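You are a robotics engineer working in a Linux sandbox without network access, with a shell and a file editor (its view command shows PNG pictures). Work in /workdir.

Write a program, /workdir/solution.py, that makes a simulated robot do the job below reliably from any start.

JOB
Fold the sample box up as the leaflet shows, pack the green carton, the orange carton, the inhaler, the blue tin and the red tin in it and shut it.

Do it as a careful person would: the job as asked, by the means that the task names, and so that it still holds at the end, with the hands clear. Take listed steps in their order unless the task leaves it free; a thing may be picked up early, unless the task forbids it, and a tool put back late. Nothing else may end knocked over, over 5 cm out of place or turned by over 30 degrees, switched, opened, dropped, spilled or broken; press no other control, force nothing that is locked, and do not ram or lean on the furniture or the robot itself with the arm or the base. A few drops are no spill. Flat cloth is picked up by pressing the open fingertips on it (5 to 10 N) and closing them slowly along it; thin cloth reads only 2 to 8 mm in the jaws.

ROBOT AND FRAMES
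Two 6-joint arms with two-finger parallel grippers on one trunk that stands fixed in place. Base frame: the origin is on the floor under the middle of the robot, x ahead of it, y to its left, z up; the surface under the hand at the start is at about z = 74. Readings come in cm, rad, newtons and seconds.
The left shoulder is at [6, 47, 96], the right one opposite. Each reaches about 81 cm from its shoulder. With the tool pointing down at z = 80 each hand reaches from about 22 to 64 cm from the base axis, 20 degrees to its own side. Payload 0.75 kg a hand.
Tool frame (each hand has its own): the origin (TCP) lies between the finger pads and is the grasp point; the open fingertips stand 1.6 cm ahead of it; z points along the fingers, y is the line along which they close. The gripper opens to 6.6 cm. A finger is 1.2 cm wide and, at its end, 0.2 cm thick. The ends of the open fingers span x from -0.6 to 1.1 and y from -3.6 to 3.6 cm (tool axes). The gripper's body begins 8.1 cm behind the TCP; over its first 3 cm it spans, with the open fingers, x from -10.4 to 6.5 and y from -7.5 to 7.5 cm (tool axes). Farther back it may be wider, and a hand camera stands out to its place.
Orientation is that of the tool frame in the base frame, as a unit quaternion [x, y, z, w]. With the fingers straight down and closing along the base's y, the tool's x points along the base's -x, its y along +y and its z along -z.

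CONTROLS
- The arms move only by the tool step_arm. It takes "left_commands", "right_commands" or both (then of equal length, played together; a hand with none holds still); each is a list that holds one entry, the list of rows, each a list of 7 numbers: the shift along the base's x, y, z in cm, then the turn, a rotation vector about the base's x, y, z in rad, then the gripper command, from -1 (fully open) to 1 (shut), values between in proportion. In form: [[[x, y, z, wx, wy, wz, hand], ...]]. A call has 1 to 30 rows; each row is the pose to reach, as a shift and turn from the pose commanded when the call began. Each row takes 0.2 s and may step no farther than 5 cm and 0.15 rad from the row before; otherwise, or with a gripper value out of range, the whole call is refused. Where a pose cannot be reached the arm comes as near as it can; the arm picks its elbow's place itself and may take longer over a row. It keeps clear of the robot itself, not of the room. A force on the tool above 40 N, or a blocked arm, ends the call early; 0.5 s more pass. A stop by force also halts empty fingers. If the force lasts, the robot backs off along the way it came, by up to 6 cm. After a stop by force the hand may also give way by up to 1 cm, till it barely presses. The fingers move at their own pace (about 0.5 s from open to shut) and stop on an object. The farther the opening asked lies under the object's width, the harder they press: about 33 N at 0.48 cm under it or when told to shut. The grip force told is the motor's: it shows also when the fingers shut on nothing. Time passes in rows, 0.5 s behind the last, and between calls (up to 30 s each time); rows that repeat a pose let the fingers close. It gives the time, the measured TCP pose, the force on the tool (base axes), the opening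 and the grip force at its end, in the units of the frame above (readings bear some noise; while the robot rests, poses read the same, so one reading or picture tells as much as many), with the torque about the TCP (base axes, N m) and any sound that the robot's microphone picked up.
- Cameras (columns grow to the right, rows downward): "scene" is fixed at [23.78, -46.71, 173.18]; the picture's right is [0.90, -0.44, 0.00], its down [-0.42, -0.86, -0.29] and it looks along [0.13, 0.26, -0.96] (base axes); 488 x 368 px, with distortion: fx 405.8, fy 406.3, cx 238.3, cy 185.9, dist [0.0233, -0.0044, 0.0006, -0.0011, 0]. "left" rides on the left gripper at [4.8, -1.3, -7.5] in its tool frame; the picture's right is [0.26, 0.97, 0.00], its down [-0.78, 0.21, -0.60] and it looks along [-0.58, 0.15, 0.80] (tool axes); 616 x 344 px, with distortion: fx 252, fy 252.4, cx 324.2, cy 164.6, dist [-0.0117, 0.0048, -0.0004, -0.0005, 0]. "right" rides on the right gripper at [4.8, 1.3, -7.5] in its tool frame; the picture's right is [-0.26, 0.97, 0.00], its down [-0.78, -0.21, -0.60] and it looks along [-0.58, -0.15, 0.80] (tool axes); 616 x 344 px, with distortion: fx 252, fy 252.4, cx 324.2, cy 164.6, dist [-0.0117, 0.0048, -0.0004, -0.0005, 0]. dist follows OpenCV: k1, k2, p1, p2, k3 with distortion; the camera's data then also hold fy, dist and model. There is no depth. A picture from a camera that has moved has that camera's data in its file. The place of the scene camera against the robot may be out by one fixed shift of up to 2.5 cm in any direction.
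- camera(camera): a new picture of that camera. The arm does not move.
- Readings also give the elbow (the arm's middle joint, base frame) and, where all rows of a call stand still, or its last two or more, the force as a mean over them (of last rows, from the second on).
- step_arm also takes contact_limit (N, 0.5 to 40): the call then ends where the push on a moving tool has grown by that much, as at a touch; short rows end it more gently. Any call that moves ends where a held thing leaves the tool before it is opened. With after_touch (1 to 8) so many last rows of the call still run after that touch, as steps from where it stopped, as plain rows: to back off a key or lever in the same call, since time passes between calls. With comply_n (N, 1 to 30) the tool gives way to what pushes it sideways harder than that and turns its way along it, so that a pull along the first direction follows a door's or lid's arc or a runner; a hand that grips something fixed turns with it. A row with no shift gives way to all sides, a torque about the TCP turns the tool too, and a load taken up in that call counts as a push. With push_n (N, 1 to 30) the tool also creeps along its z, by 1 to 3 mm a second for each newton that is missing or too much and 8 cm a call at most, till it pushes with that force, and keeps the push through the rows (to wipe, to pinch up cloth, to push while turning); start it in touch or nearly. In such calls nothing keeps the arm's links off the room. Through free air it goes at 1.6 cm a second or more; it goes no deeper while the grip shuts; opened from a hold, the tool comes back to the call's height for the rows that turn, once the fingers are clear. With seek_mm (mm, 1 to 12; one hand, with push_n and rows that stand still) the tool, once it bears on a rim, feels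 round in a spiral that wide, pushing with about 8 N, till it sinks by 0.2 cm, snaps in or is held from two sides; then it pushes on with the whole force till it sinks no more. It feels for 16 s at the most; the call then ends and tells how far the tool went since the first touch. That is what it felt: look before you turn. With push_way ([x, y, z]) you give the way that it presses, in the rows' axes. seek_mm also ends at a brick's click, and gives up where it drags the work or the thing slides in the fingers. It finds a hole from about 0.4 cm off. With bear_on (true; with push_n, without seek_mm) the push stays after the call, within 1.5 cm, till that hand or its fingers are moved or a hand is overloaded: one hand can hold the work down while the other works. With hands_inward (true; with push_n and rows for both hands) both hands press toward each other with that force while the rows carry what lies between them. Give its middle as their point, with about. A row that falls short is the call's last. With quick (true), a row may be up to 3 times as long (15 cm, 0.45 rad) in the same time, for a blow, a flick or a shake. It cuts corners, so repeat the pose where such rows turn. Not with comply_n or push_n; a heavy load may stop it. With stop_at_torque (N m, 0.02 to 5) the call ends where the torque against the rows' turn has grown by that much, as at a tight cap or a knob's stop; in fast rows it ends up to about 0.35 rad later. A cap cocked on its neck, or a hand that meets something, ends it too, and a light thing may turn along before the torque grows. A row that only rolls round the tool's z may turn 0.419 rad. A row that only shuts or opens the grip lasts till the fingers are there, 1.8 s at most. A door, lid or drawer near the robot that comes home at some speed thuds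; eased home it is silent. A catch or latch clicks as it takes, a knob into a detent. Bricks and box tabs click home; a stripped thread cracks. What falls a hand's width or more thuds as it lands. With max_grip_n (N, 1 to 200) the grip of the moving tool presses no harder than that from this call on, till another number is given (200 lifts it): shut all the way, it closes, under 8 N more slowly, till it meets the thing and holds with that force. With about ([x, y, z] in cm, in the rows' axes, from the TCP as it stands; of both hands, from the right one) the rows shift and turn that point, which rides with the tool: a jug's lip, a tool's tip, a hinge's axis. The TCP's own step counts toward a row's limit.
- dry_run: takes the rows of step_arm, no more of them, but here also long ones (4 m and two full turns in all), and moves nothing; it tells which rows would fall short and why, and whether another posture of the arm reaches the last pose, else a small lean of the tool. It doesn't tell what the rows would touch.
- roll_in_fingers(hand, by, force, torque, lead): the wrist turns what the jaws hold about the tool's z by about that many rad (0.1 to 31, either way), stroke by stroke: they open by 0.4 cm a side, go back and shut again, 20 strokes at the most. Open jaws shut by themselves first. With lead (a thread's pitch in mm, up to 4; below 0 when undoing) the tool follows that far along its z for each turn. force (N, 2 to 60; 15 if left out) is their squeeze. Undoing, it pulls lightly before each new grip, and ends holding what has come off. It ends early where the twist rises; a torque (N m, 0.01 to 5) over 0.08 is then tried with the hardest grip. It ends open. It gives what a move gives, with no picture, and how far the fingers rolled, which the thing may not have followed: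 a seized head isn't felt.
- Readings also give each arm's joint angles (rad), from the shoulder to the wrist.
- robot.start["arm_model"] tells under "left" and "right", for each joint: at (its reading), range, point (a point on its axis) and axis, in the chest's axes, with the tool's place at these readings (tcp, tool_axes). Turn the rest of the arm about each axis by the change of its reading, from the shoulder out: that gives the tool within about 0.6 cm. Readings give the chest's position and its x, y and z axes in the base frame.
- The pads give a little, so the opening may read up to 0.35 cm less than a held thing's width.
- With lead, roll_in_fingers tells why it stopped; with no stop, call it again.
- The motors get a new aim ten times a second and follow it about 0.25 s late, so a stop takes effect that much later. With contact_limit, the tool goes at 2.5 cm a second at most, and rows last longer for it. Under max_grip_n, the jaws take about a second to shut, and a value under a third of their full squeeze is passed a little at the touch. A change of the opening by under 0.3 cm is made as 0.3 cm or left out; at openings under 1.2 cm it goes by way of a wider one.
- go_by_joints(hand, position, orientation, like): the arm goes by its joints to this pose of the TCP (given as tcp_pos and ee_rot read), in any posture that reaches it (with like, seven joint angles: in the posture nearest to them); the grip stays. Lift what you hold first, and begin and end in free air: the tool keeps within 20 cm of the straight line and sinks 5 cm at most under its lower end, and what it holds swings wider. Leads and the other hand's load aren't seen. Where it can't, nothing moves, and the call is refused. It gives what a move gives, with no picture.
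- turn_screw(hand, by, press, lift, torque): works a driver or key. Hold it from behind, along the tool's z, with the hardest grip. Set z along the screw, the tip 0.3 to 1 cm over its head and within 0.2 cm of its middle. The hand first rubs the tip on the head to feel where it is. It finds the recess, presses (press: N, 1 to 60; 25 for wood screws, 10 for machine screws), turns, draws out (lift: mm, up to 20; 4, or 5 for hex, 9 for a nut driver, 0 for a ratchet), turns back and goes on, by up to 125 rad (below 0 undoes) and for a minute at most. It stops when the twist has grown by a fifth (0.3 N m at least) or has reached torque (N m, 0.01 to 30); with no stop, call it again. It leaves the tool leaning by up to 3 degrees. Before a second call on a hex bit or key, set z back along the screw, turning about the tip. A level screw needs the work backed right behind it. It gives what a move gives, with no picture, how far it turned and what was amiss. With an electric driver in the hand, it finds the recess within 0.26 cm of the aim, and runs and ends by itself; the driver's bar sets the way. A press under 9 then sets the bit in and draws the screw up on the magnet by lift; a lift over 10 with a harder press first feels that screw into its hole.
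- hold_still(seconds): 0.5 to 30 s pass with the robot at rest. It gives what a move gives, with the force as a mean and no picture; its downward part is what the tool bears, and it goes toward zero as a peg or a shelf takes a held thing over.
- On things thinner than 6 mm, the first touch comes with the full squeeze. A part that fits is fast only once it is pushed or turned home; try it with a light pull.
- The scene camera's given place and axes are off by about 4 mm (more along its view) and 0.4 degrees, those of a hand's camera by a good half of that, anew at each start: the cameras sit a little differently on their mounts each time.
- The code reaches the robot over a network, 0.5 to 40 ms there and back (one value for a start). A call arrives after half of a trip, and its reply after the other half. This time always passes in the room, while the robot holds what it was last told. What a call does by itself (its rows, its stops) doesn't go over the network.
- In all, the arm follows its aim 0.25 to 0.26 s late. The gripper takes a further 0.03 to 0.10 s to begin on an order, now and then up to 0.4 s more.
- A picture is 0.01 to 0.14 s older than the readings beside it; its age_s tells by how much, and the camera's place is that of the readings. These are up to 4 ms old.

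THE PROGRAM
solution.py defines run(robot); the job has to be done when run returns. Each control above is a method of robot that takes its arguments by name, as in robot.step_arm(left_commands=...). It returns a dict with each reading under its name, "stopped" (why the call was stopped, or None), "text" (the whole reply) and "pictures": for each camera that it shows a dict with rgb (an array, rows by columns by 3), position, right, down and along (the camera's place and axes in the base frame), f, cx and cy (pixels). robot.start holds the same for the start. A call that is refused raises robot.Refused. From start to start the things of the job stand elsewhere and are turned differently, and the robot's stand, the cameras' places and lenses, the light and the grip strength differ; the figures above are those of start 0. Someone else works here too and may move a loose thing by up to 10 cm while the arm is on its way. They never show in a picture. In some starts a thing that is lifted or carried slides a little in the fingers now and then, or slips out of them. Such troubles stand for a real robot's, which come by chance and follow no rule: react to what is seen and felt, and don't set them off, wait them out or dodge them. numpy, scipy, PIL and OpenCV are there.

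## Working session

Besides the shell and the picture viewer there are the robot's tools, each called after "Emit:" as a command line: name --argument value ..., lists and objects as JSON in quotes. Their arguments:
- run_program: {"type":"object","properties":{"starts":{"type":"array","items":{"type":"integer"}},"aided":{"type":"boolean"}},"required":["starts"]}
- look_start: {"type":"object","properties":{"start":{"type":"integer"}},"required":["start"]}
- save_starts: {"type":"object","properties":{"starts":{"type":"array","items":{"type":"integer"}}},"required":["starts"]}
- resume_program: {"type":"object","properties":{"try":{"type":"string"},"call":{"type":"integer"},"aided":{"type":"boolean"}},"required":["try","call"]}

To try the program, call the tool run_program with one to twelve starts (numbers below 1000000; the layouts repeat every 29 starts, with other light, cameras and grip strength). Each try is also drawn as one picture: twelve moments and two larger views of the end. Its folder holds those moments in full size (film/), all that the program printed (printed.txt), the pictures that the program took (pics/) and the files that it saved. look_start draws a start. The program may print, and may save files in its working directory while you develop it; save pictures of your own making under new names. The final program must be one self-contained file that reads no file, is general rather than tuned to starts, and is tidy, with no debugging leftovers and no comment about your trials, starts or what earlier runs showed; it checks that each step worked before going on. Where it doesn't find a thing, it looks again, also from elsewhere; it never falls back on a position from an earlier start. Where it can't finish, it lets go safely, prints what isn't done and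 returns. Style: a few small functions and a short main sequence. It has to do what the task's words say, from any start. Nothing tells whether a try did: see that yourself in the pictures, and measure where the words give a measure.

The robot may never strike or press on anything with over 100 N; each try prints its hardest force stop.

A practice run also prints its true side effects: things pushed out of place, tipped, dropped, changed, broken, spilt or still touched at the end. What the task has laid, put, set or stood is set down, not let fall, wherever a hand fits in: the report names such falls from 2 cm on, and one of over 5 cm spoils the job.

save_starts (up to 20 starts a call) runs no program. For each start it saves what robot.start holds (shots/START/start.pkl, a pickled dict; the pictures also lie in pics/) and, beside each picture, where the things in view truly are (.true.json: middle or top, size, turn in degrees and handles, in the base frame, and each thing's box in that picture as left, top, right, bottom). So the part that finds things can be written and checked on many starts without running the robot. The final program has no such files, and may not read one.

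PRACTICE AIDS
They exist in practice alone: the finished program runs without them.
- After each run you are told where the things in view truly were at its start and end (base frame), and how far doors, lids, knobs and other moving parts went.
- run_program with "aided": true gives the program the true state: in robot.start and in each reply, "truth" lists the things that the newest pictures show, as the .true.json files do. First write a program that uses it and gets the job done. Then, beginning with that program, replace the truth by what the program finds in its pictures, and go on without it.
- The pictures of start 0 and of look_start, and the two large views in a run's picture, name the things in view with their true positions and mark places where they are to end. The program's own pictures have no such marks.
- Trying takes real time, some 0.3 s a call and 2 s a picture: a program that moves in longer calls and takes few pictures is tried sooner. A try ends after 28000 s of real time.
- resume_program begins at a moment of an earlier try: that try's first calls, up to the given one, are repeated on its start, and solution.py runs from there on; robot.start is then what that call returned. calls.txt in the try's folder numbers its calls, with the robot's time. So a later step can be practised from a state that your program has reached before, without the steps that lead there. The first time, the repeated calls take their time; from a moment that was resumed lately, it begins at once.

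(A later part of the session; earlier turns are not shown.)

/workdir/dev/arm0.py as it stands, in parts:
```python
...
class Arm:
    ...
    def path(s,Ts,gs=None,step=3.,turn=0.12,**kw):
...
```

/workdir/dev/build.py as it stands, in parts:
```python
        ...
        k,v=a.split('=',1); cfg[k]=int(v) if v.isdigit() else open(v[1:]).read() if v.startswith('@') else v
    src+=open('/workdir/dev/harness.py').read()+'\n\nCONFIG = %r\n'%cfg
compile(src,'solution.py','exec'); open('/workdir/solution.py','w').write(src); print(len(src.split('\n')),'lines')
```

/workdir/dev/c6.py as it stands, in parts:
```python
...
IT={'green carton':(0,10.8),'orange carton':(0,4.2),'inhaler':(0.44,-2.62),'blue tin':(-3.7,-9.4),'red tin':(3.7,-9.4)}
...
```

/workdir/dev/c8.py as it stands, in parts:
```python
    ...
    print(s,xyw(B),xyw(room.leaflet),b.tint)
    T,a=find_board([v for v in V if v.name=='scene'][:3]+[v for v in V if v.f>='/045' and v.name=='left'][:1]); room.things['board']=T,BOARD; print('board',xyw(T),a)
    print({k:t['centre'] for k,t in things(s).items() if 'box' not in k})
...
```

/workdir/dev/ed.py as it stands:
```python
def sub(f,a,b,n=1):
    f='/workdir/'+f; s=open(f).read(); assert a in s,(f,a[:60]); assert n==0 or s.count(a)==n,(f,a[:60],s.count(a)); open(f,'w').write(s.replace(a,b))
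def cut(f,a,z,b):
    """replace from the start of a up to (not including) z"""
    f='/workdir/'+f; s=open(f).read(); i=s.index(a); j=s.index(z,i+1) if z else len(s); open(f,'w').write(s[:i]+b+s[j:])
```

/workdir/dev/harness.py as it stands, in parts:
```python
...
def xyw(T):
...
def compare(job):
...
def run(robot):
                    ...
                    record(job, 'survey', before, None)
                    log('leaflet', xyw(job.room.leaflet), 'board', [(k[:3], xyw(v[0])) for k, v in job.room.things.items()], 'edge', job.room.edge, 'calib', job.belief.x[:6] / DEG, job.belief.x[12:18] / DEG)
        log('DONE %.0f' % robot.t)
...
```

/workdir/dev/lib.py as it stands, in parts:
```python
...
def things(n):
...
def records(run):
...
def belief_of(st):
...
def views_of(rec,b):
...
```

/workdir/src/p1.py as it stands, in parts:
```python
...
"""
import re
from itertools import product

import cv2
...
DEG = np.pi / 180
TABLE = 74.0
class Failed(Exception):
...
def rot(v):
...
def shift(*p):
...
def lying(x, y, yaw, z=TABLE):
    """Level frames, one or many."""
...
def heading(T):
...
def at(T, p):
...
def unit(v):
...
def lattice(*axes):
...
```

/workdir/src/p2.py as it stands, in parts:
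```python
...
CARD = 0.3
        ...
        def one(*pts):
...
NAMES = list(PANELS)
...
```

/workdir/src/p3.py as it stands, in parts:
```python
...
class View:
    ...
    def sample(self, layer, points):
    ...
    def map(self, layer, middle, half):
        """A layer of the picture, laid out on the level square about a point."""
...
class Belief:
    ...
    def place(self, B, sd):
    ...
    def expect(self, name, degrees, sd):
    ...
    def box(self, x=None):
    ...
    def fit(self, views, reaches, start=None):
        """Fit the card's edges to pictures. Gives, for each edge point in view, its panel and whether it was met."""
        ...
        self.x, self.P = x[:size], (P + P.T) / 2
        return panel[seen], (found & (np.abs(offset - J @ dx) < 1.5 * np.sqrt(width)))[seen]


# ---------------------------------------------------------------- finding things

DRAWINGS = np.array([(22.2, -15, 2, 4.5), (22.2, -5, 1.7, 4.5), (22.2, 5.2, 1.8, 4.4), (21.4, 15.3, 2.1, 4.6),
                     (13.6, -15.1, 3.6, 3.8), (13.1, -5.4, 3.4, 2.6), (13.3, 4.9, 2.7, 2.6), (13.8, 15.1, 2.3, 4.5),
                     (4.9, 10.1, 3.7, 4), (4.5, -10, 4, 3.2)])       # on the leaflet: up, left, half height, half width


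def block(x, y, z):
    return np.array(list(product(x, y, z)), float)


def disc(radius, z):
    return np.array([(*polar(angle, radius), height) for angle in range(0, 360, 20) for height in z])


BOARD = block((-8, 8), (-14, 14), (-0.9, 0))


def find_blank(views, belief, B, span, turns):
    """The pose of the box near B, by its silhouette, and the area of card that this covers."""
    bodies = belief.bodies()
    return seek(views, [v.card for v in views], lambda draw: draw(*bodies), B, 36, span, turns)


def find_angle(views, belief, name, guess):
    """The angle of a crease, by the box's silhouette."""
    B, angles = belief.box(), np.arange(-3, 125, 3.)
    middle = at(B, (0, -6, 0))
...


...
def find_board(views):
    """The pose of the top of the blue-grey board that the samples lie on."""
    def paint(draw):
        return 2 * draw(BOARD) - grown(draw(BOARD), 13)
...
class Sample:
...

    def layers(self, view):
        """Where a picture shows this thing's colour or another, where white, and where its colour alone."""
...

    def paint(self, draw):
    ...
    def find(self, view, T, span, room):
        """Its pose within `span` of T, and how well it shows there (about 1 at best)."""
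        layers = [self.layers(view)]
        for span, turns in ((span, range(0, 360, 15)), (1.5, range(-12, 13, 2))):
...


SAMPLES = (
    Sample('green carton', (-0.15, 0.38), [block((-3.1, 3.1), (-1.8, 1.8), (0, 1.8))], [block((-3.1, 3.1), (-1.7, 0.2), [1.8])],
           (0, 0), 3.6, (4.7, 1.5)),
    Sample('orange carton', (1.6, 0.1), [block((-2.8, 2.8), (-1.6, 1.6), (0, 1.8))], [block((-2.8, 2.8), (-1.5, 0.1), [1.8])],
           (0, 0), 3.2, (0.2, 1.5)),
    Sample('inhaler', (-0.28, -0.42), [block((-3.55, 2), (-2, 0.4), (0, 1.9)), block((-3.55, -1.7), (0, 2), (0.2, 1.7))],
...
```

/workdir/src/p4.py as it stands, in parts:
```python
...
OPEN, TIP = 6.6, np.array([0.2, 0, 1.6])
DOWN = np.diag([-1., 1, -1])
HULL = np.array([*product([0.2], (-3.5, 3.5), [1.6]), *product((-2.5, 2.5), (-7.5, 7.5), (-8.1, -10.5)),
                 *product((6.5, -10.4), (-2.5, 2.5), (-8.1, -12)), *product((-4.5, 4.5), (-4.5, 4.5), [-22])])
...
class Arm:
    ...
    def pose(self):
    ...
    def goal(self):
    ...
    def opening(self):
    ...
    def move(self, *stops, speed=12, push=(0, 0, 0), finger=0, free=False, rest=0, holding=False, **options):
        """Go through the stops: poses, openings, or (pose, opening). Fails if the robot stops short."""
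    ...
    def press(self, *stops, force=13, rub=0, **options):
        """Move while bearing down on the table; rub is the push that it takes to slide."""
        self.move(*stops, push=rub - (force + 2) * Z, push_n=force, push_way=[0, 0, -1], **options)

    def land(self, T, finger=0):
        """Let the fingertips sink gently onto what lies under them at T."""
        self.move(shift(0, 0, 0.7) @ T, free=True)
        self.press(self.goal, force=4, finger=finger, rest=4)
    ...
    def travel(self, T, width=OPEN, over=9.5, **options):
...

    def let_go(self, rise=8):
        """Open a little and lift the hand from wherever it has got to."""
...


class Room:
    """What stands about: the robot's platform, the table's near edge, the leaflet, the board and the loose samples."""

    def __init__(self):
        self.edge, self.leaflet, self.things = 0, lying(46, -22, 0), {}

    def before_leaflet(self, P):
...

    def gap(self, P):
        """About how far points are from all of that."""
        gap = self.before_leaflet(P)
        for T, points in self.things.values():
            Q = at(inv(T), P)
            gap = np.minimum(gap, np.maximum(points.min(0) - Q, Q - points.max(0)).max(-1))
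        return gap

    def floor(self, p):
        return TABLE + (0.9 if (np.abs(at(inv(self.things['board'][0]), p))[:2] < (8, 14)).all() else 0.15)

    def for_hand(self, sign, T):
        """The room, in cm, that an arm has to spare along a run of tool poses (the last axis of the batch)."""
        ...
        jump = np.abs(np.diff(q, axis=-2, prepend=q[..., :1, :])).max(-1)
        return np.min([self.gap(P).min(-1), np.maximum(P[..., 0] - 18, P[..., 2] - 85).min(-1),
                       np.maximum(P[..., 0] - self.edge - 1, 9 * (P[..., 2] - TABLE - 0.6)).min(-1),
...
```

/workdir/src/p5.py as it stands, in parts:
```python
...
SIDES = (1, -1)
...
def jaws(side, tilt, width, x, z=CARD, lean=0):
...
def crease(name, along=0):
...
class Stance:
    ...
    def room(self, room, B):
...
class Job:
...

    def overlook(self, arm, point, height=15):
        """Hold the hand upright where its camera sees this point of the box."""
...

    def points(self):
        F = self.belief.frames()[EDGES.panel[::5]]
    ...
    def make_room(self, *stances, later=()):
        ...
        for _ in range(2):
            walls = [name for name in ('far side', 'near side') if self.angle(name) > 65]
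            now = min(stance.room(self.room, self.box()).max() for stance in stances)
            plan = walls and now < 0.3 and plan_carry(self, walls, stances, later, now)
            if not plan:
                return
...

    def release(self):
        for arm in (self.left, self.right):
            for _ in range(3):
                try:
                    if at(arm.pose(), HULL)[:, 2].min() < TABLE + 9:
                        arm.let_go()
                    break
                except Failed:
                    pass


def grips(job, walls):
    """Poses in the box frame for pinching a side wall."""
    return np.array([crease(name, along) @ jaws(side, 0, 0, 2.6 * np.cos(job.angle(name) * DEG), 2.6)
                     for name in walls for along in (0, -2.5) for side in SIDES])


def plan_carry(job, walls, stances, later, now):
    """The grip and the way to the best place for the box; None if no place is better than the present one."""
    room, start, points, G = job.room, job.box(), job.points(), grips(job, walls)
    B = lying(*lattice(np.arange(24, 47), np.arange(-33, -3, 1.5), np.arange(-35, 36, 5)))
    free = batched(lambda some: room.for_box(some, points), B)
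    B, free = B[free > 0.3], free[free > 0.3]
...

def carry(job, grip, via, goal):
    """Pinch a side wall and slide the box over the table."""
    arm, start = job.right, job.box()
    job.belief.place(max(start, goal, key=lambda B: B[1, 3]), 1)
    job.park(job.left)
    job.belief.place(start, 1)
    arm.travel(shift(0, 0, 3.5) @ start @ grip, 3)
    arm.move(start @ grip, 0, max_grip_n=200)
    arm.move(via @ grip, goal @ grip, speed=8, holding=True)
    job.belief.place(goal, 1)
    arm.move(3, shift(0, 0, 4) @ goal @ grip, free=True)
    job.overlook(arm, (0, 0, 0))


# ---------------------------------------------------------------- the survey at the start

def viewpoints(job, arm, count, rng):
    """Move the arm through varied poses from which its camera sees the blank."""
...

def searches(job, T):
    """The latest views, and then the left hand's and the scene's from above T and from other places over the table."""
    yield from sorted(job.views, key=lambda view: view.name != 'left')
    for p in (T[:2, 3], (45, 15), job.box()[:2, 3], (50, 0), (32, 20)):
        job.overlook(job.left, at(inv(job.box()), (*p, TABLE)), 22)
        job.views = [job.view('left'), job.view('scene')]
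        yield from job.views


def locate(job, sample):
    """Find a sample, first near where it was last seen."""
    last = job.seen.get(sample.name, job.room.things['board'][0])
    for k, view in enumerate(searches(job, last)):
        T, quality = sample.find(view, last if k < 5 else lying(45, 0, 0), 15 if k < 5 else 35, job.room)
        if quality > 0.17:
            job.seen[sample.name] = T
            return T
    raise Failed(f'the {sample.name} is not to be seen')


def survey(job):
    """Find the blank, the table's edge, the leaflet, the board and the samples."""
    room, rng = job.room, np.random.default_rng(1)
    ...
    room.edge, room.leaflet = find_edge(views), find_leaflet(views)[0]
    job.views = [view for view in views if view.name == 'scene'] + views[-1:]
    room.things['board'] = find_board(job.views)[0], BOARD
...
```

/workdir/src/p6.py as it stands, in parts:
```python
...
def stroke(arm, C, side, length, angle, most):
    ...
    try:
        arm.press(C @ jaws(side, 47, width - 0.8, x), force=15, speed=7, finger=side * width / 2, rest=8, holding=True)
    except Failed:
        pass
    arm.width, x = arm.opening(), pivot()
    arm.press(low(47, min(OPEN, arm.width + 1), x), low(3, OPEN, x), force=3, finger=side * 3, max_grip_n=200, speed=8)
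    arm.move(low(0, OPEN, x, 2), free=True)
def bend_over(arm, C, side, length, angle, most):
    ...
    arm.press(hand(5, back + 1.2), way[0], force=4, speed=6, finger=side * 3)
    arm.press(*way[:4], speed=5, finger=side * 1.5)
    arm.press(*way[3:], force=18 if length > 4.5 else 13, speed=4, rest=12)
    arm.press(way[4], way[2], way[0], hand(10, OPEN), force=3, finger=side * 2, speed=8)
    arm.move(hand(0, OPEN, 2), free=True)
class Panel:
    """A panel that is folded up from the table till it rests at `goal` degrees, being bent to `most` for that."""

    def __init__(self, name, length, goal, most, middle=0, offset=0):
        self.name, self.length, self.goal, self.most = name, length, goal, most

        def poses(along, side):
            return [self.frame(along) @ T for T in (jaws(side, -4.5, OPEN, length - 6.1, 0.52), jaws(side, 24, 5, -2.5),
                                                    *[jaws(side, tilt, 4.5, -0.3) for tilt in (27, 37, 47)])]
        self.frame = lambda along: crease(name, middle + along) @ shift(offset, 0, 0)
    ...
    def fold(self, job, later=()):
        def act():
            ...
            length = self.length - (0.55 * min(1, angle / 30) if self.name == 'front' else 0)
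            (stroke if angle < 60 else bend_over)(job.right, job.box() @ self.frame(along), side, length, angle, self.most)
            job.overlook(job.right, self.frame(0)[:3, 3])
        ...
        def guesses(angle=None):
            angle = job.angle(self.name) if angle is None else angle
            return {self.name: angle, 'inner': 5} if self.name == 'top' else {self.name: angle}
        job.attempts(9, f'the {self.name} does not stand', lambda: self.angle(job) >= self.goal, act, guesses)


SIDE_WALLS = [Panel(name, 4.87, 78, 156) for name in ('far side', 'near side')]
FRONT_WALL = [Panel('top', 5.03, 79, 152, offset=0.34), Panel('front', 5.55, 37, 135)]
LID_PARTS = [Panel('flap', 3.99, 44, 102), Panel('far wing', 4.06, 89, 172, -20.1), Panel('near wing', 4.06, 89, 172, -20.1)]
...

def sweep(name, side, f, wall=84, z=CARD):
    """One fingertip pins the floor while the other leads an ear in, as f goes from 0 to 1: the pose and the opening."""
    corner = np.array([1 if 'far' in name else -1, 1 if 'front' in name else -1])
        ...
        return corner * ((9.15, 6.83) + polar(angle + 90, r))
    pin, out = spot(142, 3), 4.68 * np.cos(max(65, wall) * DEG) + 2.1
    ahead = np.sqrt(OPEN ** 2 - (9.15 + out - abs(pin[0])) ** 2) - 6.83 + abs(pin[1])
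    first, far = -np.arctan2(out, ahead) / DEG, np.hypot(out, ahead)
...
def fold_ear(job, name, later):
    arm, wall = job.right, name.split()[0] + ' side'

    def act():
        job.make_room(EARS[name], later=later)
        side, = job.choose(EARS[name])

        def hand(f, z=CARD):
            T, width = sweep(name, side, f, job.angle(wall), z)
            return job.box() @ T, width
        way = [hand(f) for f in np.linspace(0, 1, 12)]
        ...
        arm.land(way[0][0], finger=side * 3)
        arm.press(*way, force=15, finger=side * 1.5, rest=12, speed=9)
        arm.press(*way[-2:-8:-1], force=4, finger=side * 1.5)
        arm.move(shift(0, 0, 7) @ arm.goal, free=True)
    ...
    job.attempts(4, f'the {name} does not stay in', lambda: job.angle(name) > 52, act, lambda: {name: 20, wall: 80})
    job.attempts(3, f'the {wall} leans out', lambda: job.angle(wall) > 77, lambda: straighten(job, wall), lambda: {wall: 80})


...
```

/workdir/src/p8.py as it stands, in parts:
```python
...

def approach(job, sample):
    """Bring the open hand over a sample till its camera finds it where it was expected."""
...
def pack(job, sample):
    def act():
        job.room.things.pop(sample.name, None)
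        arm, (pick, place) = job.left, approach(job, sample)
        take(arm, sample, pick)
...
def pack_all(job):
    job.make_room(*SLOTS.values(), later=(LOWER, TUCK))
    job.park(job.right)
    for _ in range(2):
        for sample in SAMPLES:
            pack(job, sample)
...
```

View /workdir/a.png

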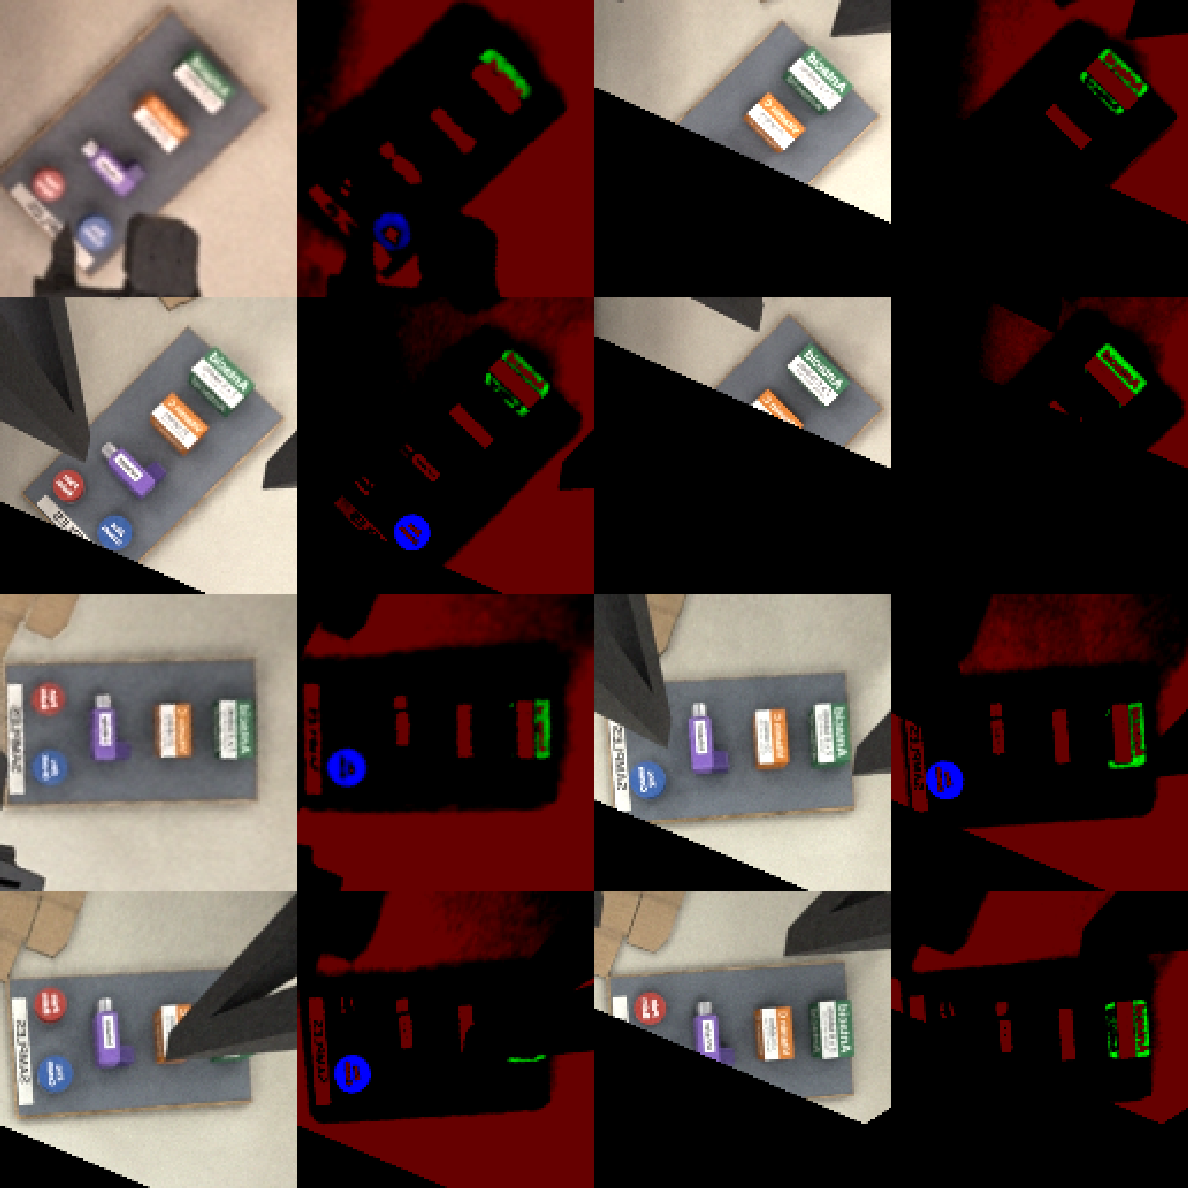

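```bash
cd /workdir/dev; cat > e1.py <<'EOF'
from ed import *
sub('src/p1.py',"import re\nfrom itertools","import re\nfrom contextlib import suppress\nfrom itertools")
# sample finder
cut('src/p3.py','    def layers(self, view):','    def paint(','''    def layers(self, view, T):
        """Where a picture shows this thing's colour (lettering filled in) or another, where white, and its colour alone."""
        along, across = np.tensordot([self.hue, self.hue[::-1] * (-1, 1)], [view.brown + 0.15, view.green], 1) / norm(self.hue)
        colour = np.clip(np.minimum(along / norm(self.hue) - 0.3, 0.04 + 0.2 * along - np.abs(across)) / 0.1, 0, 1) * (view.light > 0.15)
        letter = 2 * int(0.5 * view.pic['f'] / norm(view.given[:3, 3] - T[:3, 3]) + 0.5) + 1
        colour = cv2.morphologyEx(colour, cv2.MORPH_CLOSE, cv2.getStructuringElement(cv2.MORPH_ELLIPSE, (letter, letter)))
        white = np.clip(view.light / 0.1 - 8, -1, 1) * (np.hypot(view.brown + 0.12, view.green) < 0.25)
        return np.dstack([colour - 0.3 * (1 - colour), white - colour, colour])

''')
sub('src/p3.py','layers = [self.layers(view)]','layers = [self.layers(view, T)]')
sub('src/p3.py','np.arange(-3, 125, 3.)','np.arange(-30, 135, 3.)')
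# arm
sub('src/p4.py','''        """Move while bearing down on the table; rub is the push that it takes to slide."""
        self.move(*stops, push=rub - (force + 2) * Z, push_n=force, push_way=[0, 0, -1], **options)
''','''        """Move while bearing down on the table; rub is the push that it takes to slide."""
        push = rub - (force + 2) * Z
        if push[2] < self.push[2] - 7:
            self.move(self.goal, push=push, finger=options.get('finger', 0))
        self.move(*stops, push=push, push_n=force, push_way=[0, 0, -1], **options)
''')
cut('src/p4.py','    def let_go(','\n\nclass Room','''    def let_go(self, away=0):
        """Open a little and lift the hand from wherever it has got to, going `away` from the robot's body."""
        self.width = self.opening()
        self.move((shift(away, 0, 0) @ self.pose(), min(OPEN, self.width + 1.5)), max_grip_n=200)
        self.move(shift(0, 0, 1.5) @ self.pose())
        self.move(shift(0, 0, 8) @ self.goal, free=True)
''')
sub('src/p4.py','P[..., 0] - 18, P[..., 2] - 85','P[..., 0] - 19, P[..., 2] - 85')
sub('src/p4.py',"the leaflet, the board and the loose samples.","the leaflet and the board with the samples on it.")
sub('src/p4.py',"self.edge, self.leaflet, self.things = 0, lying(46, -22, 0), {}","self.edge, self.leaflet, self.board, self.load = 0, lying(46, -22, 0), lying(99, 99, 0), 1.9")
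cut('src/p4.py','    def gap(self, P):','    def for_hand','''    def gap(self, P):
        """About how far points are from the leaflet and the board."""
        x, y, z = np.moveaxis(at(inv(self.board), P), -1, 0)
        off = np.maximum(np.abs(x) - 8, np.abs(y) - 14)
        return np.min([self.before_leaflet(P), np.maximum(off, z), np.maximum(off + 1.3, z - self.load)], 0)

    def floor(self, p):
        return TABLE + (0.9 if (np.abs(at(inv(self.board), p))[:2] < (8, 14)).all() else 0.15)

''')
sub('src/p8.py',"        job.room.things.pop(sample.name, None)\n","")
sub('src/p8.py',"    job.park(job.right)\n    for _ in range(2):","    job.park(job.right)\n    job.room.load = 0\n    for _ in range(2):")
# job
cut('src/p5.py','    def overlook(','    def points(','''    def overlook(self, arm, point, height=15, backs=(9, 5, 0)):
        """Hold the hand upright where its camera sees this point of the box."""
        R, point = rot(Z * heading(arm.goal @ pose(DOWN)) * DEG) @ DOWN, at(self.box(), point)
        home = np.array([6 - point[0], -47 * arm.sign - point[1], 0])
        places = np.array([pose(R, (*point[:2], TABLE + height) + R[:, 0] * back + unit(home) * nearer)
                           for nearer in (0, 4, 8, -4, 12) for back in backs])
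        arm.travel(places[np.minimum(self.room.for_hand(arm.sign, places[:, None]), 1).argmax()])

    def look(self, guesses={}):
        """Find the box again; guesses are the likely angles of the creases that were just worked on."""
        self.views = [self.view(name) for name in ('scene', 'left', 'right')]
        self.belief.update(self.views, guesses, LOCKED if self.locked else ())

''')
sub('src/p3.py','''        return panel[seen], (found & (np.abs(offset - J @ dx) < 1.5 * np.sqrt(width)))[seen]
''','''        return panel[seen], (found & (np.abs(offset - J @ dx) < 1.5 * np.sqrt(width)))[seen]

    def refit(self, views, guesses, fixed, turns):
        """Search for the box and for the guessed angles, then fit. Gives the count of edge points met and the panels missed."""
        for name in NAMES[1:]:
            if name in guesses or abs(self.angle(name)) > 1:
                self.expect(name, guesses.get(name, self.angle(name)), 0.5 if name in fixed else 3)
        for span, turns in ((12, turns), (1, range(-2, 3))):
            self.place(find_blank(views, self, self.box(), span, turns)[0], 0.4)
            for name, guess in guesses.items():
                self.expect(name, find_angle(views, self, name, guess), 6)
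        panel, met = self.fit(views, (7, 5, 4, 3, 3))
        seen, hit = (np.bincount(panel, w, len(NAMES)) for w in (None, met))
        return met.mean(), [name for name, n, k in zip(NAMES, seen, hit) if k < 0.35 * n - 2 and name not in ('base', *fixed)]

    def update(self, views, guesses, fixed):
        """Fit new pictures. Panels whose edges are missed are searched for anew, and so is the box if many are."""
        first, results, turns = (self.x, self.P), [], range(-24, 25, 4)
        for _ in range(3):
            self.x, self.P = first[0].copy(), first[1].copy()
            share, missed = self.refit(views, guesses, fixed, turns)
            results.append((share - 0.01 * len(results), self.x, self.P))
            if share < 0.5 and len(turns) < 20:
                turns = range(-90, 91, 4)
            elif set(missed) <= set(guesses):
                break
            guesses = {**{name: self.angle(name) for name in missed}, **guesses}
        share, self.x, self.P = max(results, key=lambda result: result[0])
        return share
''')
cut('src/p5.py',"            walls = [name for name in ('far side'","            if not plan:","""            now = min(stance.room(self.room, self.box()).max() for stance in stances)
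            plan = now < 0.3 and plan_carry(self, stances, later, now)
""")
cut('src/p5.py','    def release(self):','    room, start, points, G','''    def release(self):
        for arm in (self.left, self.right):
            for away in (0, 2, 3):
                with suppress(Failed):
                    if at(arm.pose(), HULL)[:, 2].min() < TABLE + 9:
                        arm.let_go(away)
                    break


def pinches(job):
    """Poses in the box frame for pinching a side wall that stands."""
    return [crease(name, along) @ jaws(side, 0, 0, 2.6 * np.cos(job.angle(name) * DEG), 2.6)
            for name in ('far side', 'near side') if job.angle(name) > 65 for along in (0, -2.5) for side in SIDES]


def plan_carry(job, stances, later, now):
    """The grip and the way to the best place for the box; None if no place is better than the present one."""
''')
sub('src/p5.py','''    room, start, points, G = job.room, job.box(), job.points(), grips(job, walls)
    B = lying(*lattice(np.arange(24, 47), np.arange(-33, -3, 1.5), np.arange(-35, 36, 5)))
''','''    room, start, points = job.room, job.box(), job.points()
    G = np.array(pinches(job) or [jaws(side, 0, OPEN, -OPEN / 2) for side in SIDES])
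    B = lying(*lattice(np.arange(24, 47), np.arange(-33, -3, 1.5), np.arange(-35, 36, 5) if pinches(job) else heading(start)))
''')
cut('src/p5.py','def carry(job','    job.overlook(arm, (0, 0, 0))','''def carry(job, grip, via, goal):
    """Slide the box over the table: by a side wall or, while none stands, with the fingertips pressed on its floor."""
    arm, start = job.right, job.box()
    job.belief.place(max(start, goal, key=lambda B: B[1, 3]), 1)
    job.park(job.left)
    job.belief.place(start, 1)
    arm.travel(shift(0, 0, 3.5) @ start @ grip, 3 if pinches(job) else OPEN)
    if pinches(job):
        arm.move(start @ grip, 0, max_grip_n=200)
        arm.move(via @ grip, goal @ grip, speed=8, holding=True)
        arm.move(3, shift(0, 0, 4) @ goal @ grip, free=True)
    else:
        arm.land(start @ grip)
        arm.press(via @ grip, goal @ grip, force=5, speed=6, rub=4 * unit(goal[:3, 3] - start[:3, 3]))
        arm.move(shift(0, 0, 3) @ arm.goal, free=True)
    job.belief.place(goal, 1)
''')
cut('src/p5.py','def searches(','def survey','')
cut('src/p5.py','''    job.views = [view for view in views if view.name == 'scene'] + views[-1:]''',None,'''    room.board = find_board([view for view in views if view.name == 'scene'] + views[-1:])[0]
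    job.belief.update(views[-2:], {}, ())
''')
sub('src/p5.py',"the leaflet, the board and the samples.","the leaflet and the board.")
sub('src/p8.py','def approach(','''def searches(job, T):
    """The latest views, and then the left hand's and the scene's from above T and from other places over the table."""
    yield from sorted(job.views, key=lambda view: view.name != 'left')
    for p in (T[:2, 3], *at(job.room.board, (Y * 8, Y * -8))[:, :2], job.box()[:2, 3], (50, 0), (32, 25)):
        job.overlook(job.left, at(inv(job.box()), (*p, TABLE)), 22, (3, 0, 7))
        job.views = [job.view('left'), job.view('scene')]
        yield from job.views


def locate(job, sample):
    """Find a sample, first near where it was last seen."""
    last = job.seen.get(sample.name, job.room.board)
    for k, view in enumerate(searches(job, last)):
        T, quality = sample.find(view, last if k < 5 else lying(45, 5, 0), 15 if k < 5 else 35, job.room)
        if quality > 0.2:
            job.seen[sample.name] = T
            return T
    raise Failed(f'the {sample.name} is not to be seen')


def approach(''')
# strokes
sub('src/p6.py','''    try:
        arm.press(C @ jaws(side, 47, width - 0.8, x), force=15, speed=7, finger=side * width / 2, rest=8, holding=True)
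    except Failed:
        pass
''','''    with suppress(Failed):
        arm.press(C @ jaws(side, 47, width - 0.8, x), force=15, speed=7, finger=side * width / 2, rest=8, holding=True)
''')
sub('src/p6.py','''    arm.press(*way[:4], speed=5, finger=side * 1.5)
    arm.press(*way[3:], force=18 if length > 4.5 else 13, speed=4, rest=12)
''','''    with suppress(Failed):
        arm.press(*way[:4], speed=5, finger=side * 1.5)
        arm.press(*way[3:], force=16 if length > 4.5 else 13, speed=4, rest=12)
''')
sub('src/p6.py',"jaws(side, 24, 5, -2.5),\n                                                    *[jaws(side, tilt, 4.5, -0.3) for tilt in (27, 37, 47)])]","jaws(side, 27, 4.5, -0.3),\n                                                    jaws(side, 47, 4.5, -0.3), *[jaws(side, tilt, 3, -4.2 * (goal > 70)) for tilt in (30, 44)])]")
sub('src/p6.py',"(stroke if angle < 60 else bend_over)","(stroke if angle < 13.5 * length else bend_over)")
sub('src/p6.py',"""            return {self.name: angle, 'inner': 5} if self.name == 'top' else {self.name: angle}
""","""            return {self.name: angle, **{name: job.angle(name) for name in self.others}}
""")
sub('src/p6.py',"""    def __init__(self, name, length, goal, most, middle=0, offset=0):
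        self.name, self.length, self.goal, self.most = name, length, goal, most
""","""    def __init__(self, name, length, goal, most, middle=0, offset=0, others=()):
        self.name, self.length, self.goal, self.most, self.others = name, length, goal, most, others
""")
sub('src/p6.py','''being bent to `most` for that."""''','''being bent to `most` for that.

    Others are the panels that may bend along with it.
    """''')
sub('src/p6.py',"[Panel(name, 4.87, 78, 156) for name in ('far side', 'near side')]","[Panel(end + 'side', 4.87, 77, 149, others=(end + 'front ear', end + 'back ear')) for end in ('far ', 'near ')]")
sub('src/p6.py',"Panel('top', 5.03, 79, 152, offset=0.34), Panel('front', 5.55, 37, 135)","Panel('top', 5.03, 77, 152, offset=0.34, others=['inner']), Panel('front', 5.55, 37, 135, others=['top'])")
sub('src/p6.py',"def sweep(name, side, f, wall=84, z=CARD):","def sweep(name, side, f, out=2.6, z=CARD):")
sub('src/p6.py',"    pin, out = spot(142, 3), 4.68 * np.cos(max(65, wall) * DEG) + 2.1\n","    pin = spot(142, 3)\n")
sub('src/p6.py','''One fingertip pins the floor while the other leads an ear in, as f goes from 0 to 1: the pose and the opening."""''','''One fingertip pins the floor while the other, from `out` beside the wall, leads an ear in as f goes from 0 to 1."""''')
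sub('src/p6.py','''        job.make_room(EARS[name], later=later)
        side, = job.choose(EARS[name])

        def hand(f, z=CARD):
            T, width = sweep(name, side, f, job.angle(wall), z)
''','''        if job.angle(wall) < 70 and max(map(job.angle, panel.others)) < 30:
            panel.fold(job, later)
        job.make_room(EARS[name], later=later)
        (side,), out = job.choose(EARS[name]), 4.68 * np.cos(job.angle(wall) * DEG) + 2.1 - 0.05 * min(0, job.angle(name))

        def hand(f, z=CARD):
            T, width = sweep(name, side, f, min(out, 4.1), z)
''')
sub('src/p6.py',"    arm, wall = job.right, name.split()[0] + ' side'\n","    panel = SIDE_WALLS['near' in name]\n    arm, wall = job.right, panel.name\n")
sub('src/p6.py',"        arm.press(*way, force=15, finger=side * 1.5, rest=12, speed=9)\n","        with suppress(Failed):\n            arm.press(*way, force=15, finger=side * 1.5, rest=12, speed=9)\n")
sub('src/p6.py',"""    job.attempts(3, f'the {wall} leans out', lambda: job.angle(wall) > 77, lambda: straighten(job, wall), lambda: {wall: 80})
""","""    with suppress(Failed):
        job.attempts(1, '', lambda: job.angle(wall) > 76, lambda: straighten(job, wall), lambda: {wall: 80})
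""")
sub('dev/harness.py',"[(k[:3], xyw(v[0])) for k, v in job.room.things.items()]","xyw(job.room.board), compare(job)")
EOF
python e1.py; cat c6.py c7.py mock2.py
```

```text
import sys; sys.path.insert(0,'/workdir/dev')
from lib import *
res=pickle.load(open('dev/lay.pkl','rb'))
EDGE={0:21,2:21,3:22,5:19,10:21,11:20,19:20,21:24,23:25,24:24.5,25:25,26:20,22:23,27:20,14:17,6:19}
LEAF={14:lying(49.2,-33.6,8.6)}
IT={'green carton':(0,10.8),'orange carton':(0,4.2),'inhaler':(0.44,-2.62),'blue tin':(-3.7,-9.4),'red tin':(3.7,-9.4)}
class Rb:
    start=pickle.load(open('shots/0/start.pkl','rb'))
def go(job,label,*st,later=()):
    now=min(s.room(job.room,job.box()).max() for s in st); walls=[n for n in ('far side','near side') if job.angle(n)>65]
    out=''
    if walls and now<0.3:
        t=time.time(); p=plan_carry(job,walls,st,later,now)
        if p: job.belief.place(p[2],1); out='>%d,%d,%d%s'%(p[2][0,3],p[2][1,3],heading(p[2]),'' if abs(p[1]-between(B0[0],p[2],.5)).max()<.01 else 'via')
        else: out=' NOPLAN'
    B0[0]=job.box(); now=min(s.room(job.room,job.box()).max() for s in st)
    return (' %s%s'%(label,out) if out or now<0.3 else '')+('[%.1f]'%now if now<0.6 and (out or now<0.3) else '')
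for n in map(int,sys.argv[1:]) if sys.argv[1:] else range(29):
    job=Job(Rb); B,L,L2,G=res[n]; job.belief.place(B,1); B0=[B]; job.room.leaflet=LEAF.get(n,L); job.room.edge=EDGE.get(n,18); ex=lambda **k:[job.belief.expect(a.replace('_',' '),b,1) for a,b in k.items()]
    G=shift(0,0,0.9)@G; job.room.things['board']=G,BOARD
    for sm in SAMPLES: job.room.things[sm.name]=G@shift(*IT[sm.name],0),sm.points
    steps=[p.stance for p in SIDE_WALLS]+list(EARS.values())+[p.stance for p in FRONT_WALL]; s=''; t0=time.time()
    for p in sorted(SIDE_WALLS,key=lambda p:-min(0,p.stance.room(job.room,job.box()).max())): s+=go(job,p.name,p.stance,later=steps[2:]); job.belief.expect(p.name,84,1)
    for k,e in enumerate(EARS): s+=go(job,''.join(w[0] for w in e.split()),EARS[e],later=steps[3+k:]); job.belief.expect(e,72,1)
    for p,a in zip(FRONT_WALL,(80,44)): s+=go(job,p.name,p.stance,later=steps[-1:]); job.belief.expect(p.name,a,1)
    s+=go(job,'roll',ROLL,PIN); s+=' L%d'%job.choose(ROLL)[0]; [job.belief.expect(a,b,1) for a,b in LOCKED.items()]
    for k,(p,a) in enumerate(zip(LID_PARTS,(55,93,93))): s+=go(job,p.name,p.stance,later=[q.stance for q in LID_PARTS[k+1:]]); job.belief.expect(p.name,a,1)
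    for e in SIDES: s+=go(job,'spread',SPREAD[e],later=[*SPREAD.values(),HOLD,RAISE])
    s+=go(job,'raise',RAISE,HOLD,later=(*SLOTS.values(), LOWER, TUCK)); ex(back=42,lid=20); s+=go(job,'pack',*SLOTS.values(),later=(LOWER,TUCK))
    for sm in SAMPLES:
        T=job.room.things.pop(sm.name)[0]; plan_packing(job,sm,T); d=job.debug
        if d[4]<0.5 or d[5]<0.5 or d[2] or abs(d[0]-d[3])>10: s+=' %s(%d %d %d>%d %.1f %.1f)'%(sm.name[:3],*d[:6])
    s+=go(job,'shut',LOWER,TUCK)
    print('%2d %d,%d,%d %.0fs'%(n,B[0,3],B[1,3],heading(B),time.time()-t0),s,flush=True)
import sys; sys.path.insert(0,'/workdir/dev')
from lib import *
for d in sorted(glob.glob('/workdir/runs/%s*'%sys.argv[1])):
    r=records(d.split('/')[-1])[0]; b=belief_of(r['after']); b.tint={}; V=views_of(r,b); T=r['after']['truth']
    tr=lambda n:lying(*T[n]['centre'][:2],T[n]['yaw'])
    G=tr('green carton')@shift(0,-10.8,0); t0=time.time()
    W=[v for v in V if v.name=='scene'][:3]+[V[19]]
    D,a=find_board(W); print('%s board %s %.0f edge %.1f'%(d[-7:],xyw(inv(G)@D),a,find_edge(V))); t1=time.time()
    room=Room(); room.leaflet=r['after']['room']['leaflet']; room.things['board']=D,BOARD
    for sm in SAMPLES:
        s=''
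        for v in W[::-1]:
            P,q=sm.find(v,D,15,room); E=inv(tr(sm.name))@P; bad=norm(E[:2,3])>1.5 or (not sm.round and abs(heading(E))>12)
            s+=' %.2f%s'%(q,'!' if bad else ' ')
        print('  ',sm.name[:3],s,end=';')
    print()
"""Run the survey's moves against a kinematic stand-in (pictures are the start's), to catch errors."""
import sys,os,pickle,runpy,copy; sys.path.insert(0,'/workdir/dev')
from lib import *
class Mock:
    class Refused(Exception): pass
    def __init__(s,n):
        s.start=pickle.load(open(f'/workdir/shots/{n}/start.pkl','rb')); s.r={k:v for k,v in s.start.items() if k!='pictures'}; s.n=0; s.aim={}
        for side in SIGN:
            q=np.delete(s.r[side+'_joint angles'],2); s.aim[side]=fk(SIGN[side],q-SAG*loads(SIGN[side],q,np.zeros(3),0)[0])
    def step_arm(s,**kw):
        s.n+=1
        for side in SIGN:
            rows=kw.get(side+'_commands')
            if not rows: continue
            rows=np.array(rows[0]); assert len(rows)<=30; A=s.aim[side]; prev=np.zeros(7); bad=None
            for w in rows:
                if norm(w[:3]-prev[:3])>5 or norm(rotvec(rot(w[3:6])@rot(prev[3:6]).T))>0.15: raise s.Refused('far')
                prev=w; T=pose(rot(w[3:6])@A[:3,:3],A[:3,3]+w[:3]); q=ik(SIGN[side],T)
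                if q[2]<0.3 or (q<LIMITS[0]).any() or (q>LIMITS[1]).any() or q[4]<0.15: bad=q
            if bad is not None: print('call',s.n,side,'LIMIT',bad.round(2),sys._getframe(3).f_code.co_name,sys._getframe(4).f_code.co_name)
            s.aim[side]=T; q=q+SAG*loads(SIGN[side],q,np.zeros(3),0)[0]
            s.r[side+'_joint angles']=list(np.insert(q,2,0)); s.r[side+'_gripper_width']=round(max(getattr(s,'w',0.2),(1-w[6])*3.3),2)
            s.r['t']+=0.5+0.2*len(rows)
        s.r['stopped']=None; s.r['text']=''
        return copy.deepcopy(s.r)
    def camera(s,camera): return dict(s.r,pictures={camera:s.start['pictures'][camera]},text='')
n=int(sys.argv[1]); os.makedirs('/tmp/mock',exist_ok=True); m=Mock(n); os.chdir('/tmp/mock'); os.system('rm -f looks.pkl')
G=runpy.run_path('/workdir/solution.py'); G=G['run'].__globals__
if len(sys.argv)>2:
    B,L,L2,D=pickle.load(open('/workdir/dev/lay.pkl','rb'))[n]
    IT={'green carton':(0,10.8),'orange carton':(0,4.2),'inhaler':(0.44,-2.62),'blue tin':(-3.7,-9.4),'red tin':(3.7,-9.4)}
    def sv(job):
        job.belief.place(B,1); job.room.leaflet=L; job.room.things['board']=shift(0,0,0.9)@D,BOARD
        for s in SAMPLES: job.seen[s.name]=shift(0,0,0.9)@D@shift(*IT[s.name],0); job.room.things[s.name]=job.seen[s.name],s.points
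        job.view=lambda name:None
    def lc(job,s): m.w=s.width; return job.seen[s.name]
    G['_locate']=lc; G['state']=lambda job:None
    def lk(job,guesses={}):
        for k,v in guesses.items(): job.belief.expect(k,v,1)
    G['_look']=lk; G['STEPS']=(('s',sv),)+G['STEPS'][1:]
G['run'](m); os.system('cat log.txt'); print(m.n,'calls')
```

```bash
cd /workdir/dev; python - <<'EOF'
from ed import *
sub('dev/c6.py',"; walls=[n for n in ('far side','near side') if job.angle(n)>65]","")
sub('dev/c6.py',"if walls and now<0.3","if now<0.3")
sub('dev/c6.py',"plan_carry(job,walls,","plan_carry(job,")
sub('dev/c6.py',"job.room.things['board']=G,BOARD\n    for sm in SAMPLES: job.room.things[sm.name]=G@shift(*IT[sm.name],0),sm.points","job.room.board=G")
sub('dev/c6.py',"T=job.room.things.pop(sm.name)[0];","job.room.load=0; T=G@shift(*IT[sm.name],0);")
sub('dev/c7.py',"room.things['board']=D,BOARD","room.board=D")
sub('dev/mock2.py',"job.room.things['board']=shift(0,0,0.9)@D,BOARD","job.room.board=shift(0,0,0.9)@D")
sub('dev/mock2.py',"; job.room.things[s.name]=job.seen[s.name],s.points","")
sub('dev/c8.py',"room.things['board']=T,BOARD","room.board=T")
EOF
cat > u1.py <<'EOF'
"""replay the looks of runs with the present estimator"""
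from lib import *
TRUE = {'front': 'front wall', 'top': 'wall top', 'inner': 'inner wall', 'back': 'back wall', 'lid': 'lid', 'flap': 'lid flap'}
for a, b in (('far', 'left'), ('near', 'right')): TRUE.update({a + ' side': b + ' side', a + ' front ear': b + ' front ear', a + ' back ear': b + ' back ear', a + ' wing': b + ' lid wing'})
SHORT = {n: ''.join(w[0] for w in n.split()).upper() if ' ' in n else n for n in TRUE}
def tbox(st):
    T,F=st['truth'],st['fresh']; b=T['sample box']; yaw=(b['yaw']-180)*DEG
    ax=[T[n] for n in ('front wall','back wall','left side','right side') if F.get(n)==F['sample box']]
    if ax: yaw+=(np.arctan2(ax[0]['axis'][1],ax[0]['axis'][0])-yaw+np.pi/4)%(np.pi/2)-np.pi/4
    return lying(*b['centre'][:2],yaw/DEG)
if __name__=='__main__':
  for pat in sys.argv[1:]:
    for d in sorted(glob.glob('/workdir/runs/%s*'%pat)):
        if not os.path.exists(d+'/looks.pkl'): continue
        run=d.split('/')[-1]; shares=[]; t0=time.time()
        for r in records(run):
            if r['kind']!='look': continue
            b=belief_of(r['before']); V=views_of(r,b)[-3:]; a,k=r['args']; g=a[0] if a else {}
            sh=b.update(V,g,LOCKED if r['before']['job']['locked'] else ()); shares.append(sh)
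            st=r['after']; E=inv(tbox(st))@b.box(); bad=[]
            if norm(E[:2,3])>1.2 or abs(heading(E))>2: bad.append('box'+xyw(E))
            for n,m in TRUE.items():
                if m in st['truth'] and st['fresh'][m]>st['t']-12 and abs(b.angle(n)-st['truth'][m]['now'])>6.5: bad.append('%s=%.0f(%+.0f)'%(SHORT[n],st['truth'][m]['now'],b.angle(n)-st['truth'][m]['now']))
            if bad: print('  %.0f share %.2f tilt %s'%(st['t'],sh,st['truth']['sample box']['tilt']),*bad)
        if shares: print(run,len(shares),'looks, share',np.percentile(shares,[0,10,50]),'%.1fs each'%((time.time()-t0)/len(shares)),flush=True)
EOF
(cd /workdir; python dev/c6.py > /tmp/c6.txt 2>&1 &) ; python u1.py 079; cd ..; python dev/c7.py 078; cat /tmp/c6.txt
```

```text
  145 share 0.21 tilt 1 box(  0.4  -3.5    3) front=0(+36) back=-1(+116) FS=133(-94) FFE=-36(+63) FBE=-36(+51) FW=0(+109) NS=0(+20)
  215 share 0.78 tilt 0 FBE=-27(-7)
  301 share 0.73 tilt 0 NFE=-11(+11) NBE=-11(+11)
  344 share 0.71 tilt 1 FBE=-2(-25)
079_start0 18 looks, share [0.21 0.7  0.77] 1.7s each
  136 share 0.13 tilt 9 box(  2.0  -2.1    3) FS=119(-46)
  224 share 0.13 tilt 9 box(  7.8  -2.2  -13) NS=119(-77)
079_start11 13 looks, share [0.13 0.27 0.85] 2.8s each
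  132 share 0.37 tilt 0 box( -1.5  -0.7    2) FS=94(-26)
  139 share 0.52 tilt 0 box(  0.6  -0.4   -2) FS=76(+16)
  146 share 0.51 tilt 0 FS=58(+17)
079_start14 13 looks, share [0.37 0.51 0.79] 1.6s each
  276 share 0.75 tilt 0 FS=22(-7)
079_start21 14 looks, share [0.7  0.72 0.75] 1.3s each
  265 share 0.37 tilt 3 box(  4.8  -9.5   -3) front=1(+26) FS=83(-11) FFE=-19(-11) FBE=-20(+19) NS=118(-71) NBE=-1(+13) NW=0(+21)
079_start3 21 looks, share [0.37 0.8  0.83] 1.7s each
  463 share 0.80 tilt 0 top=65(+17) FFE=77(-13)
079_start5 41 looks, share [0.8  0.81 0.85] 0.9s each
_start0 board ( -0.5   0.0 -177) 1133 edge 20.8
   gre  0.15! 0.42  0.40  0.42 ;   ora  0.71  0.78  0.78  0.79 ;   inh  0.00  0.46  0.47  0.46 ;   blu  0.00! 0.31  0.31  0.31 ;   red  0.00! 0.71  0.72  0.71 ;
start14 board (  0.3   1.2 -180) 1038 edge 22.8
   gre  0.00  0.31  -0.02! -0.02!;   ora  0.00  0.65  0.04  0.06!;   inh  0.00  0.62  0.60  0.61 ;   blu  0.00! 0.90  0.90  0.90 ;   red  1.00  0.96  0.95  0.95 ;
start19 board ( -0.1   0.3  176) 1185 edge 20.0
   gre  0.00! 0.39  0.39  0.39 ;   ora  0.78  0.59  0.59  0.59 ;   inh  0.59  0.39  0.38  0.39 ;   blu  0.75  0.75  0.74  0.76 ;   red  0.69  0.94  0.94  0.94 ;
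_start2 board ( -1.0  -0.1 -177) 1077 edge 21.0
   gre  0.31  0.33  0.35  0.35 ;   ora  0.88  0.57  0.57  0.57 ;   inh  0.00  0.32  0.37  0.38 ;   blu  0.00! -0.32! 0.55  0.53 ;   red  0.00! 0.89  0.89  0.88 ;
start24 board (  0.0  -0.1   -4) 1178 edge 24.5
   gre  0.67  0.42  0.41  0.43 ;   ora  0.96  0.61  0.60  0.60 ;   inh  0.00  0.40  0.39  0.38 ;   blu  0.00! 0.68  0.69  0.68 ;   red  0.00! 0.87  0.86  0.87 ;
start25 board (  0.4   0.9  176) 1189 edge 24.8
   gre  0.00! 0.28  0.27  0.27 ;   ora  1.11  0.47  0.47  0.48 ;   inh  0.66  0.45  0.46  0.46 ;   blu  0.85  0.77  0.78  0.78 ;   red  0.98  0.89  0.90  0.89 ;
start26 board ( -0.2   0.2  176) 1242 edge 19.8
   gre  0.00  0.40! 0.39! 0.38!;   ora  0.78  0.46  0.46  0.46 ;   inh  0.63  0.46  0.46  0.45 ;   blu  0.86  0.71  0.71  0.71 ;   red  0.00! 0.89  0.89  0.89 ;
_start6 board (  0.6   0.8 -179) 1254 edge 19.2
   gre  0.00  -0.00! 0.00! 0.00!;   ora  0.88  0.31  0.31  0.31 ;   inh  0.60  0.49  0.48  0.49 ;   blu  1.01  0.36  0.38  0.38 ;   red  0.77  0.86  0.86  0.85 ;
 0 42,-26,5 2s  roll>31,-13,-10 L20 flap>46,-16,-10 raise>31,-12,0
 1 32,-17,-22 2s  near side>39,-19,-14 ffe>36,-19,0 roll>32,-12,0 L10 near wing>38,-9,5 raise>31,-12,0
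 2 36,-31,-3 3s  near side>44,-33,-5 roll>30,-16,-14[0.2] L20 flap>37,-33,20 raise>29,-13,25[-1.5] pack NOPLAN[-0.4] gre(-30 -10 -9>-20 0.1 1.2) inh(10 0 0>10 1.4 -1.1) shut>40,-21,14via
 3 34,-15,21 2s  near side>41,-27,14 roll>39,-7,14 L10 raise>31,-12,0
 4 32,-12,-29 3s  near side>41,-21,-5 roll>36,-10,-5 L20 near wing>40,-9,0 raise>31,-12,0
 5 37,-15,5 2s  near side>41,-18,0 roll>36,-10,0 L20 near wing>40,-9,0 raise>31,-12,0
 6 27,-22,-6 2s  near side>41,-27,0 roll>29,-10,0 L0 near wing>32,-13,29 raise>31,-12,0
 7 27,-23,-24 2s  near side>40,-22,-20 roll>34,-12,-20 L20 flap>46,-9,-20 raise>31,-12,0 gre(20 0 -9>20 0.7 1.2)
 8 32,-15,-18 4s  near side>40,-25,0 ffe>36,-33,0 nbe>38,-21,0 roll>32,-12,0 L10 near wing>35,-9,14 spread>32,-13,10 pack>32,-9,5
 9 29,-22,-14 2s  near side>41,-27,-5 ffe>38,-21,5 roll>32,-12,-5 L10 near wing>40,-12,5 raise>31,-12,0
10 36,-8,14 3s  far side>35,-10,14 near side>41,-21,-14 roll>37,-10,-14 L20 near wing>45,-10,-14 raise>31,-12,0
11 34,-22,-7 2s  near side>41,-22,-5 roll>33,-12,-5 L20 near wing>42,-10,-5 raise>31,-12,0
12 33,-6,-14 3s  near side>39,-16,-10 ffe>35,-16,-10 nbe>38,-18,-10 roll>34,-12,-10 L20 near wing>41,-4,-5 raise>31,-12,0
13 32,-14,22 2s  near side>41,-30,5via ffe>36,-21,0 roll>32,-12,0 L10 near wing>38,-9,5 raise>31,-12,0
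14 27,-24,-9 3s  near side>32,-30,-5[-1.7] nbe>36,-19,0 roll>32,-12,0 L10 near wing>35,-7,10 spread>31,-13,10 pack>32,-9,5
15 29,-16,31 2s  near side>41,-19,-5 roll>36,-10,-5 L20 near wing>42,-10,-5 raise>31,-12,0
16 34,-11,-11 3s  near side>41,-19,-10 roll>37,-10,-10 L20 near wing>44,-12,-10 raise>31,-12,0
17 29,-17,-8 2s  near side>40,-18,-14 roll>37,-10,-14 L20 near wing>42,-10,-5 raise>31,-12,0
18 38,-9,-29 2s  nbe>39,-18,-10 roll>37,-10,-10 L20 near wing>42,-10,-5 raise>31,-12,0 red(-30 300 0>-30 -0.8 2.0)
19 38,-23,19 2s  roll>30,-10,5 L0 near wing>42,-15,5 raise>31,-12,0
20 29,-17,-26 3s  near side>40,-22,-25 roll>34,-12,-14 L20 flap>45,-12,-14 raise>31,-12,0
21 36,-21,-2 3s  near side>42,-21,0 roll>36,-10,0 L20 near wing>41,-10,0 raise>31,-12,0 gre(30 -20 18>20 -2.9 1.2) ora(-20 0 -9>-20 0.6 2.0)
22 43,-17,-2 1s  roll>39,-9,0 L20 raise>31,-12,0
23 45,-25,-11 2s  roll>34,-12,-14 L20 flap>45,-13,-10 raise>31,-10,0[0.3] inh(10 0 0>-10 1.4 2.0)
24 39,-24,-9 3s  near side>42,-25,-10 roll>34,-12,-10 L20 near wing>45,-12,-10 raise>31,-12,0
25 38,-10,22 3s  near side>43,-21,22 roll>39,-7,14 L10 raise>32,-12,10 pack>33,-9,10 gre(30 10 -9>20 -0.2 1.3)
26 43,-22,10 2s  roll>32,-12,-14 L10 flap>46,-15,-14 raise>31,-12,0
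27 35,-19,-10 3s  near side>41,-25,-5 ffe>38,-21,-5 roll>33,-12,-5 L20 near wing>40,-9,0 raise>31,-12,0
28 29,-12,24 2s  near side>41,-19,-5 roll>36,-10,-5 L20 near wing>42,-10,-5 raise>31,-12,0
```

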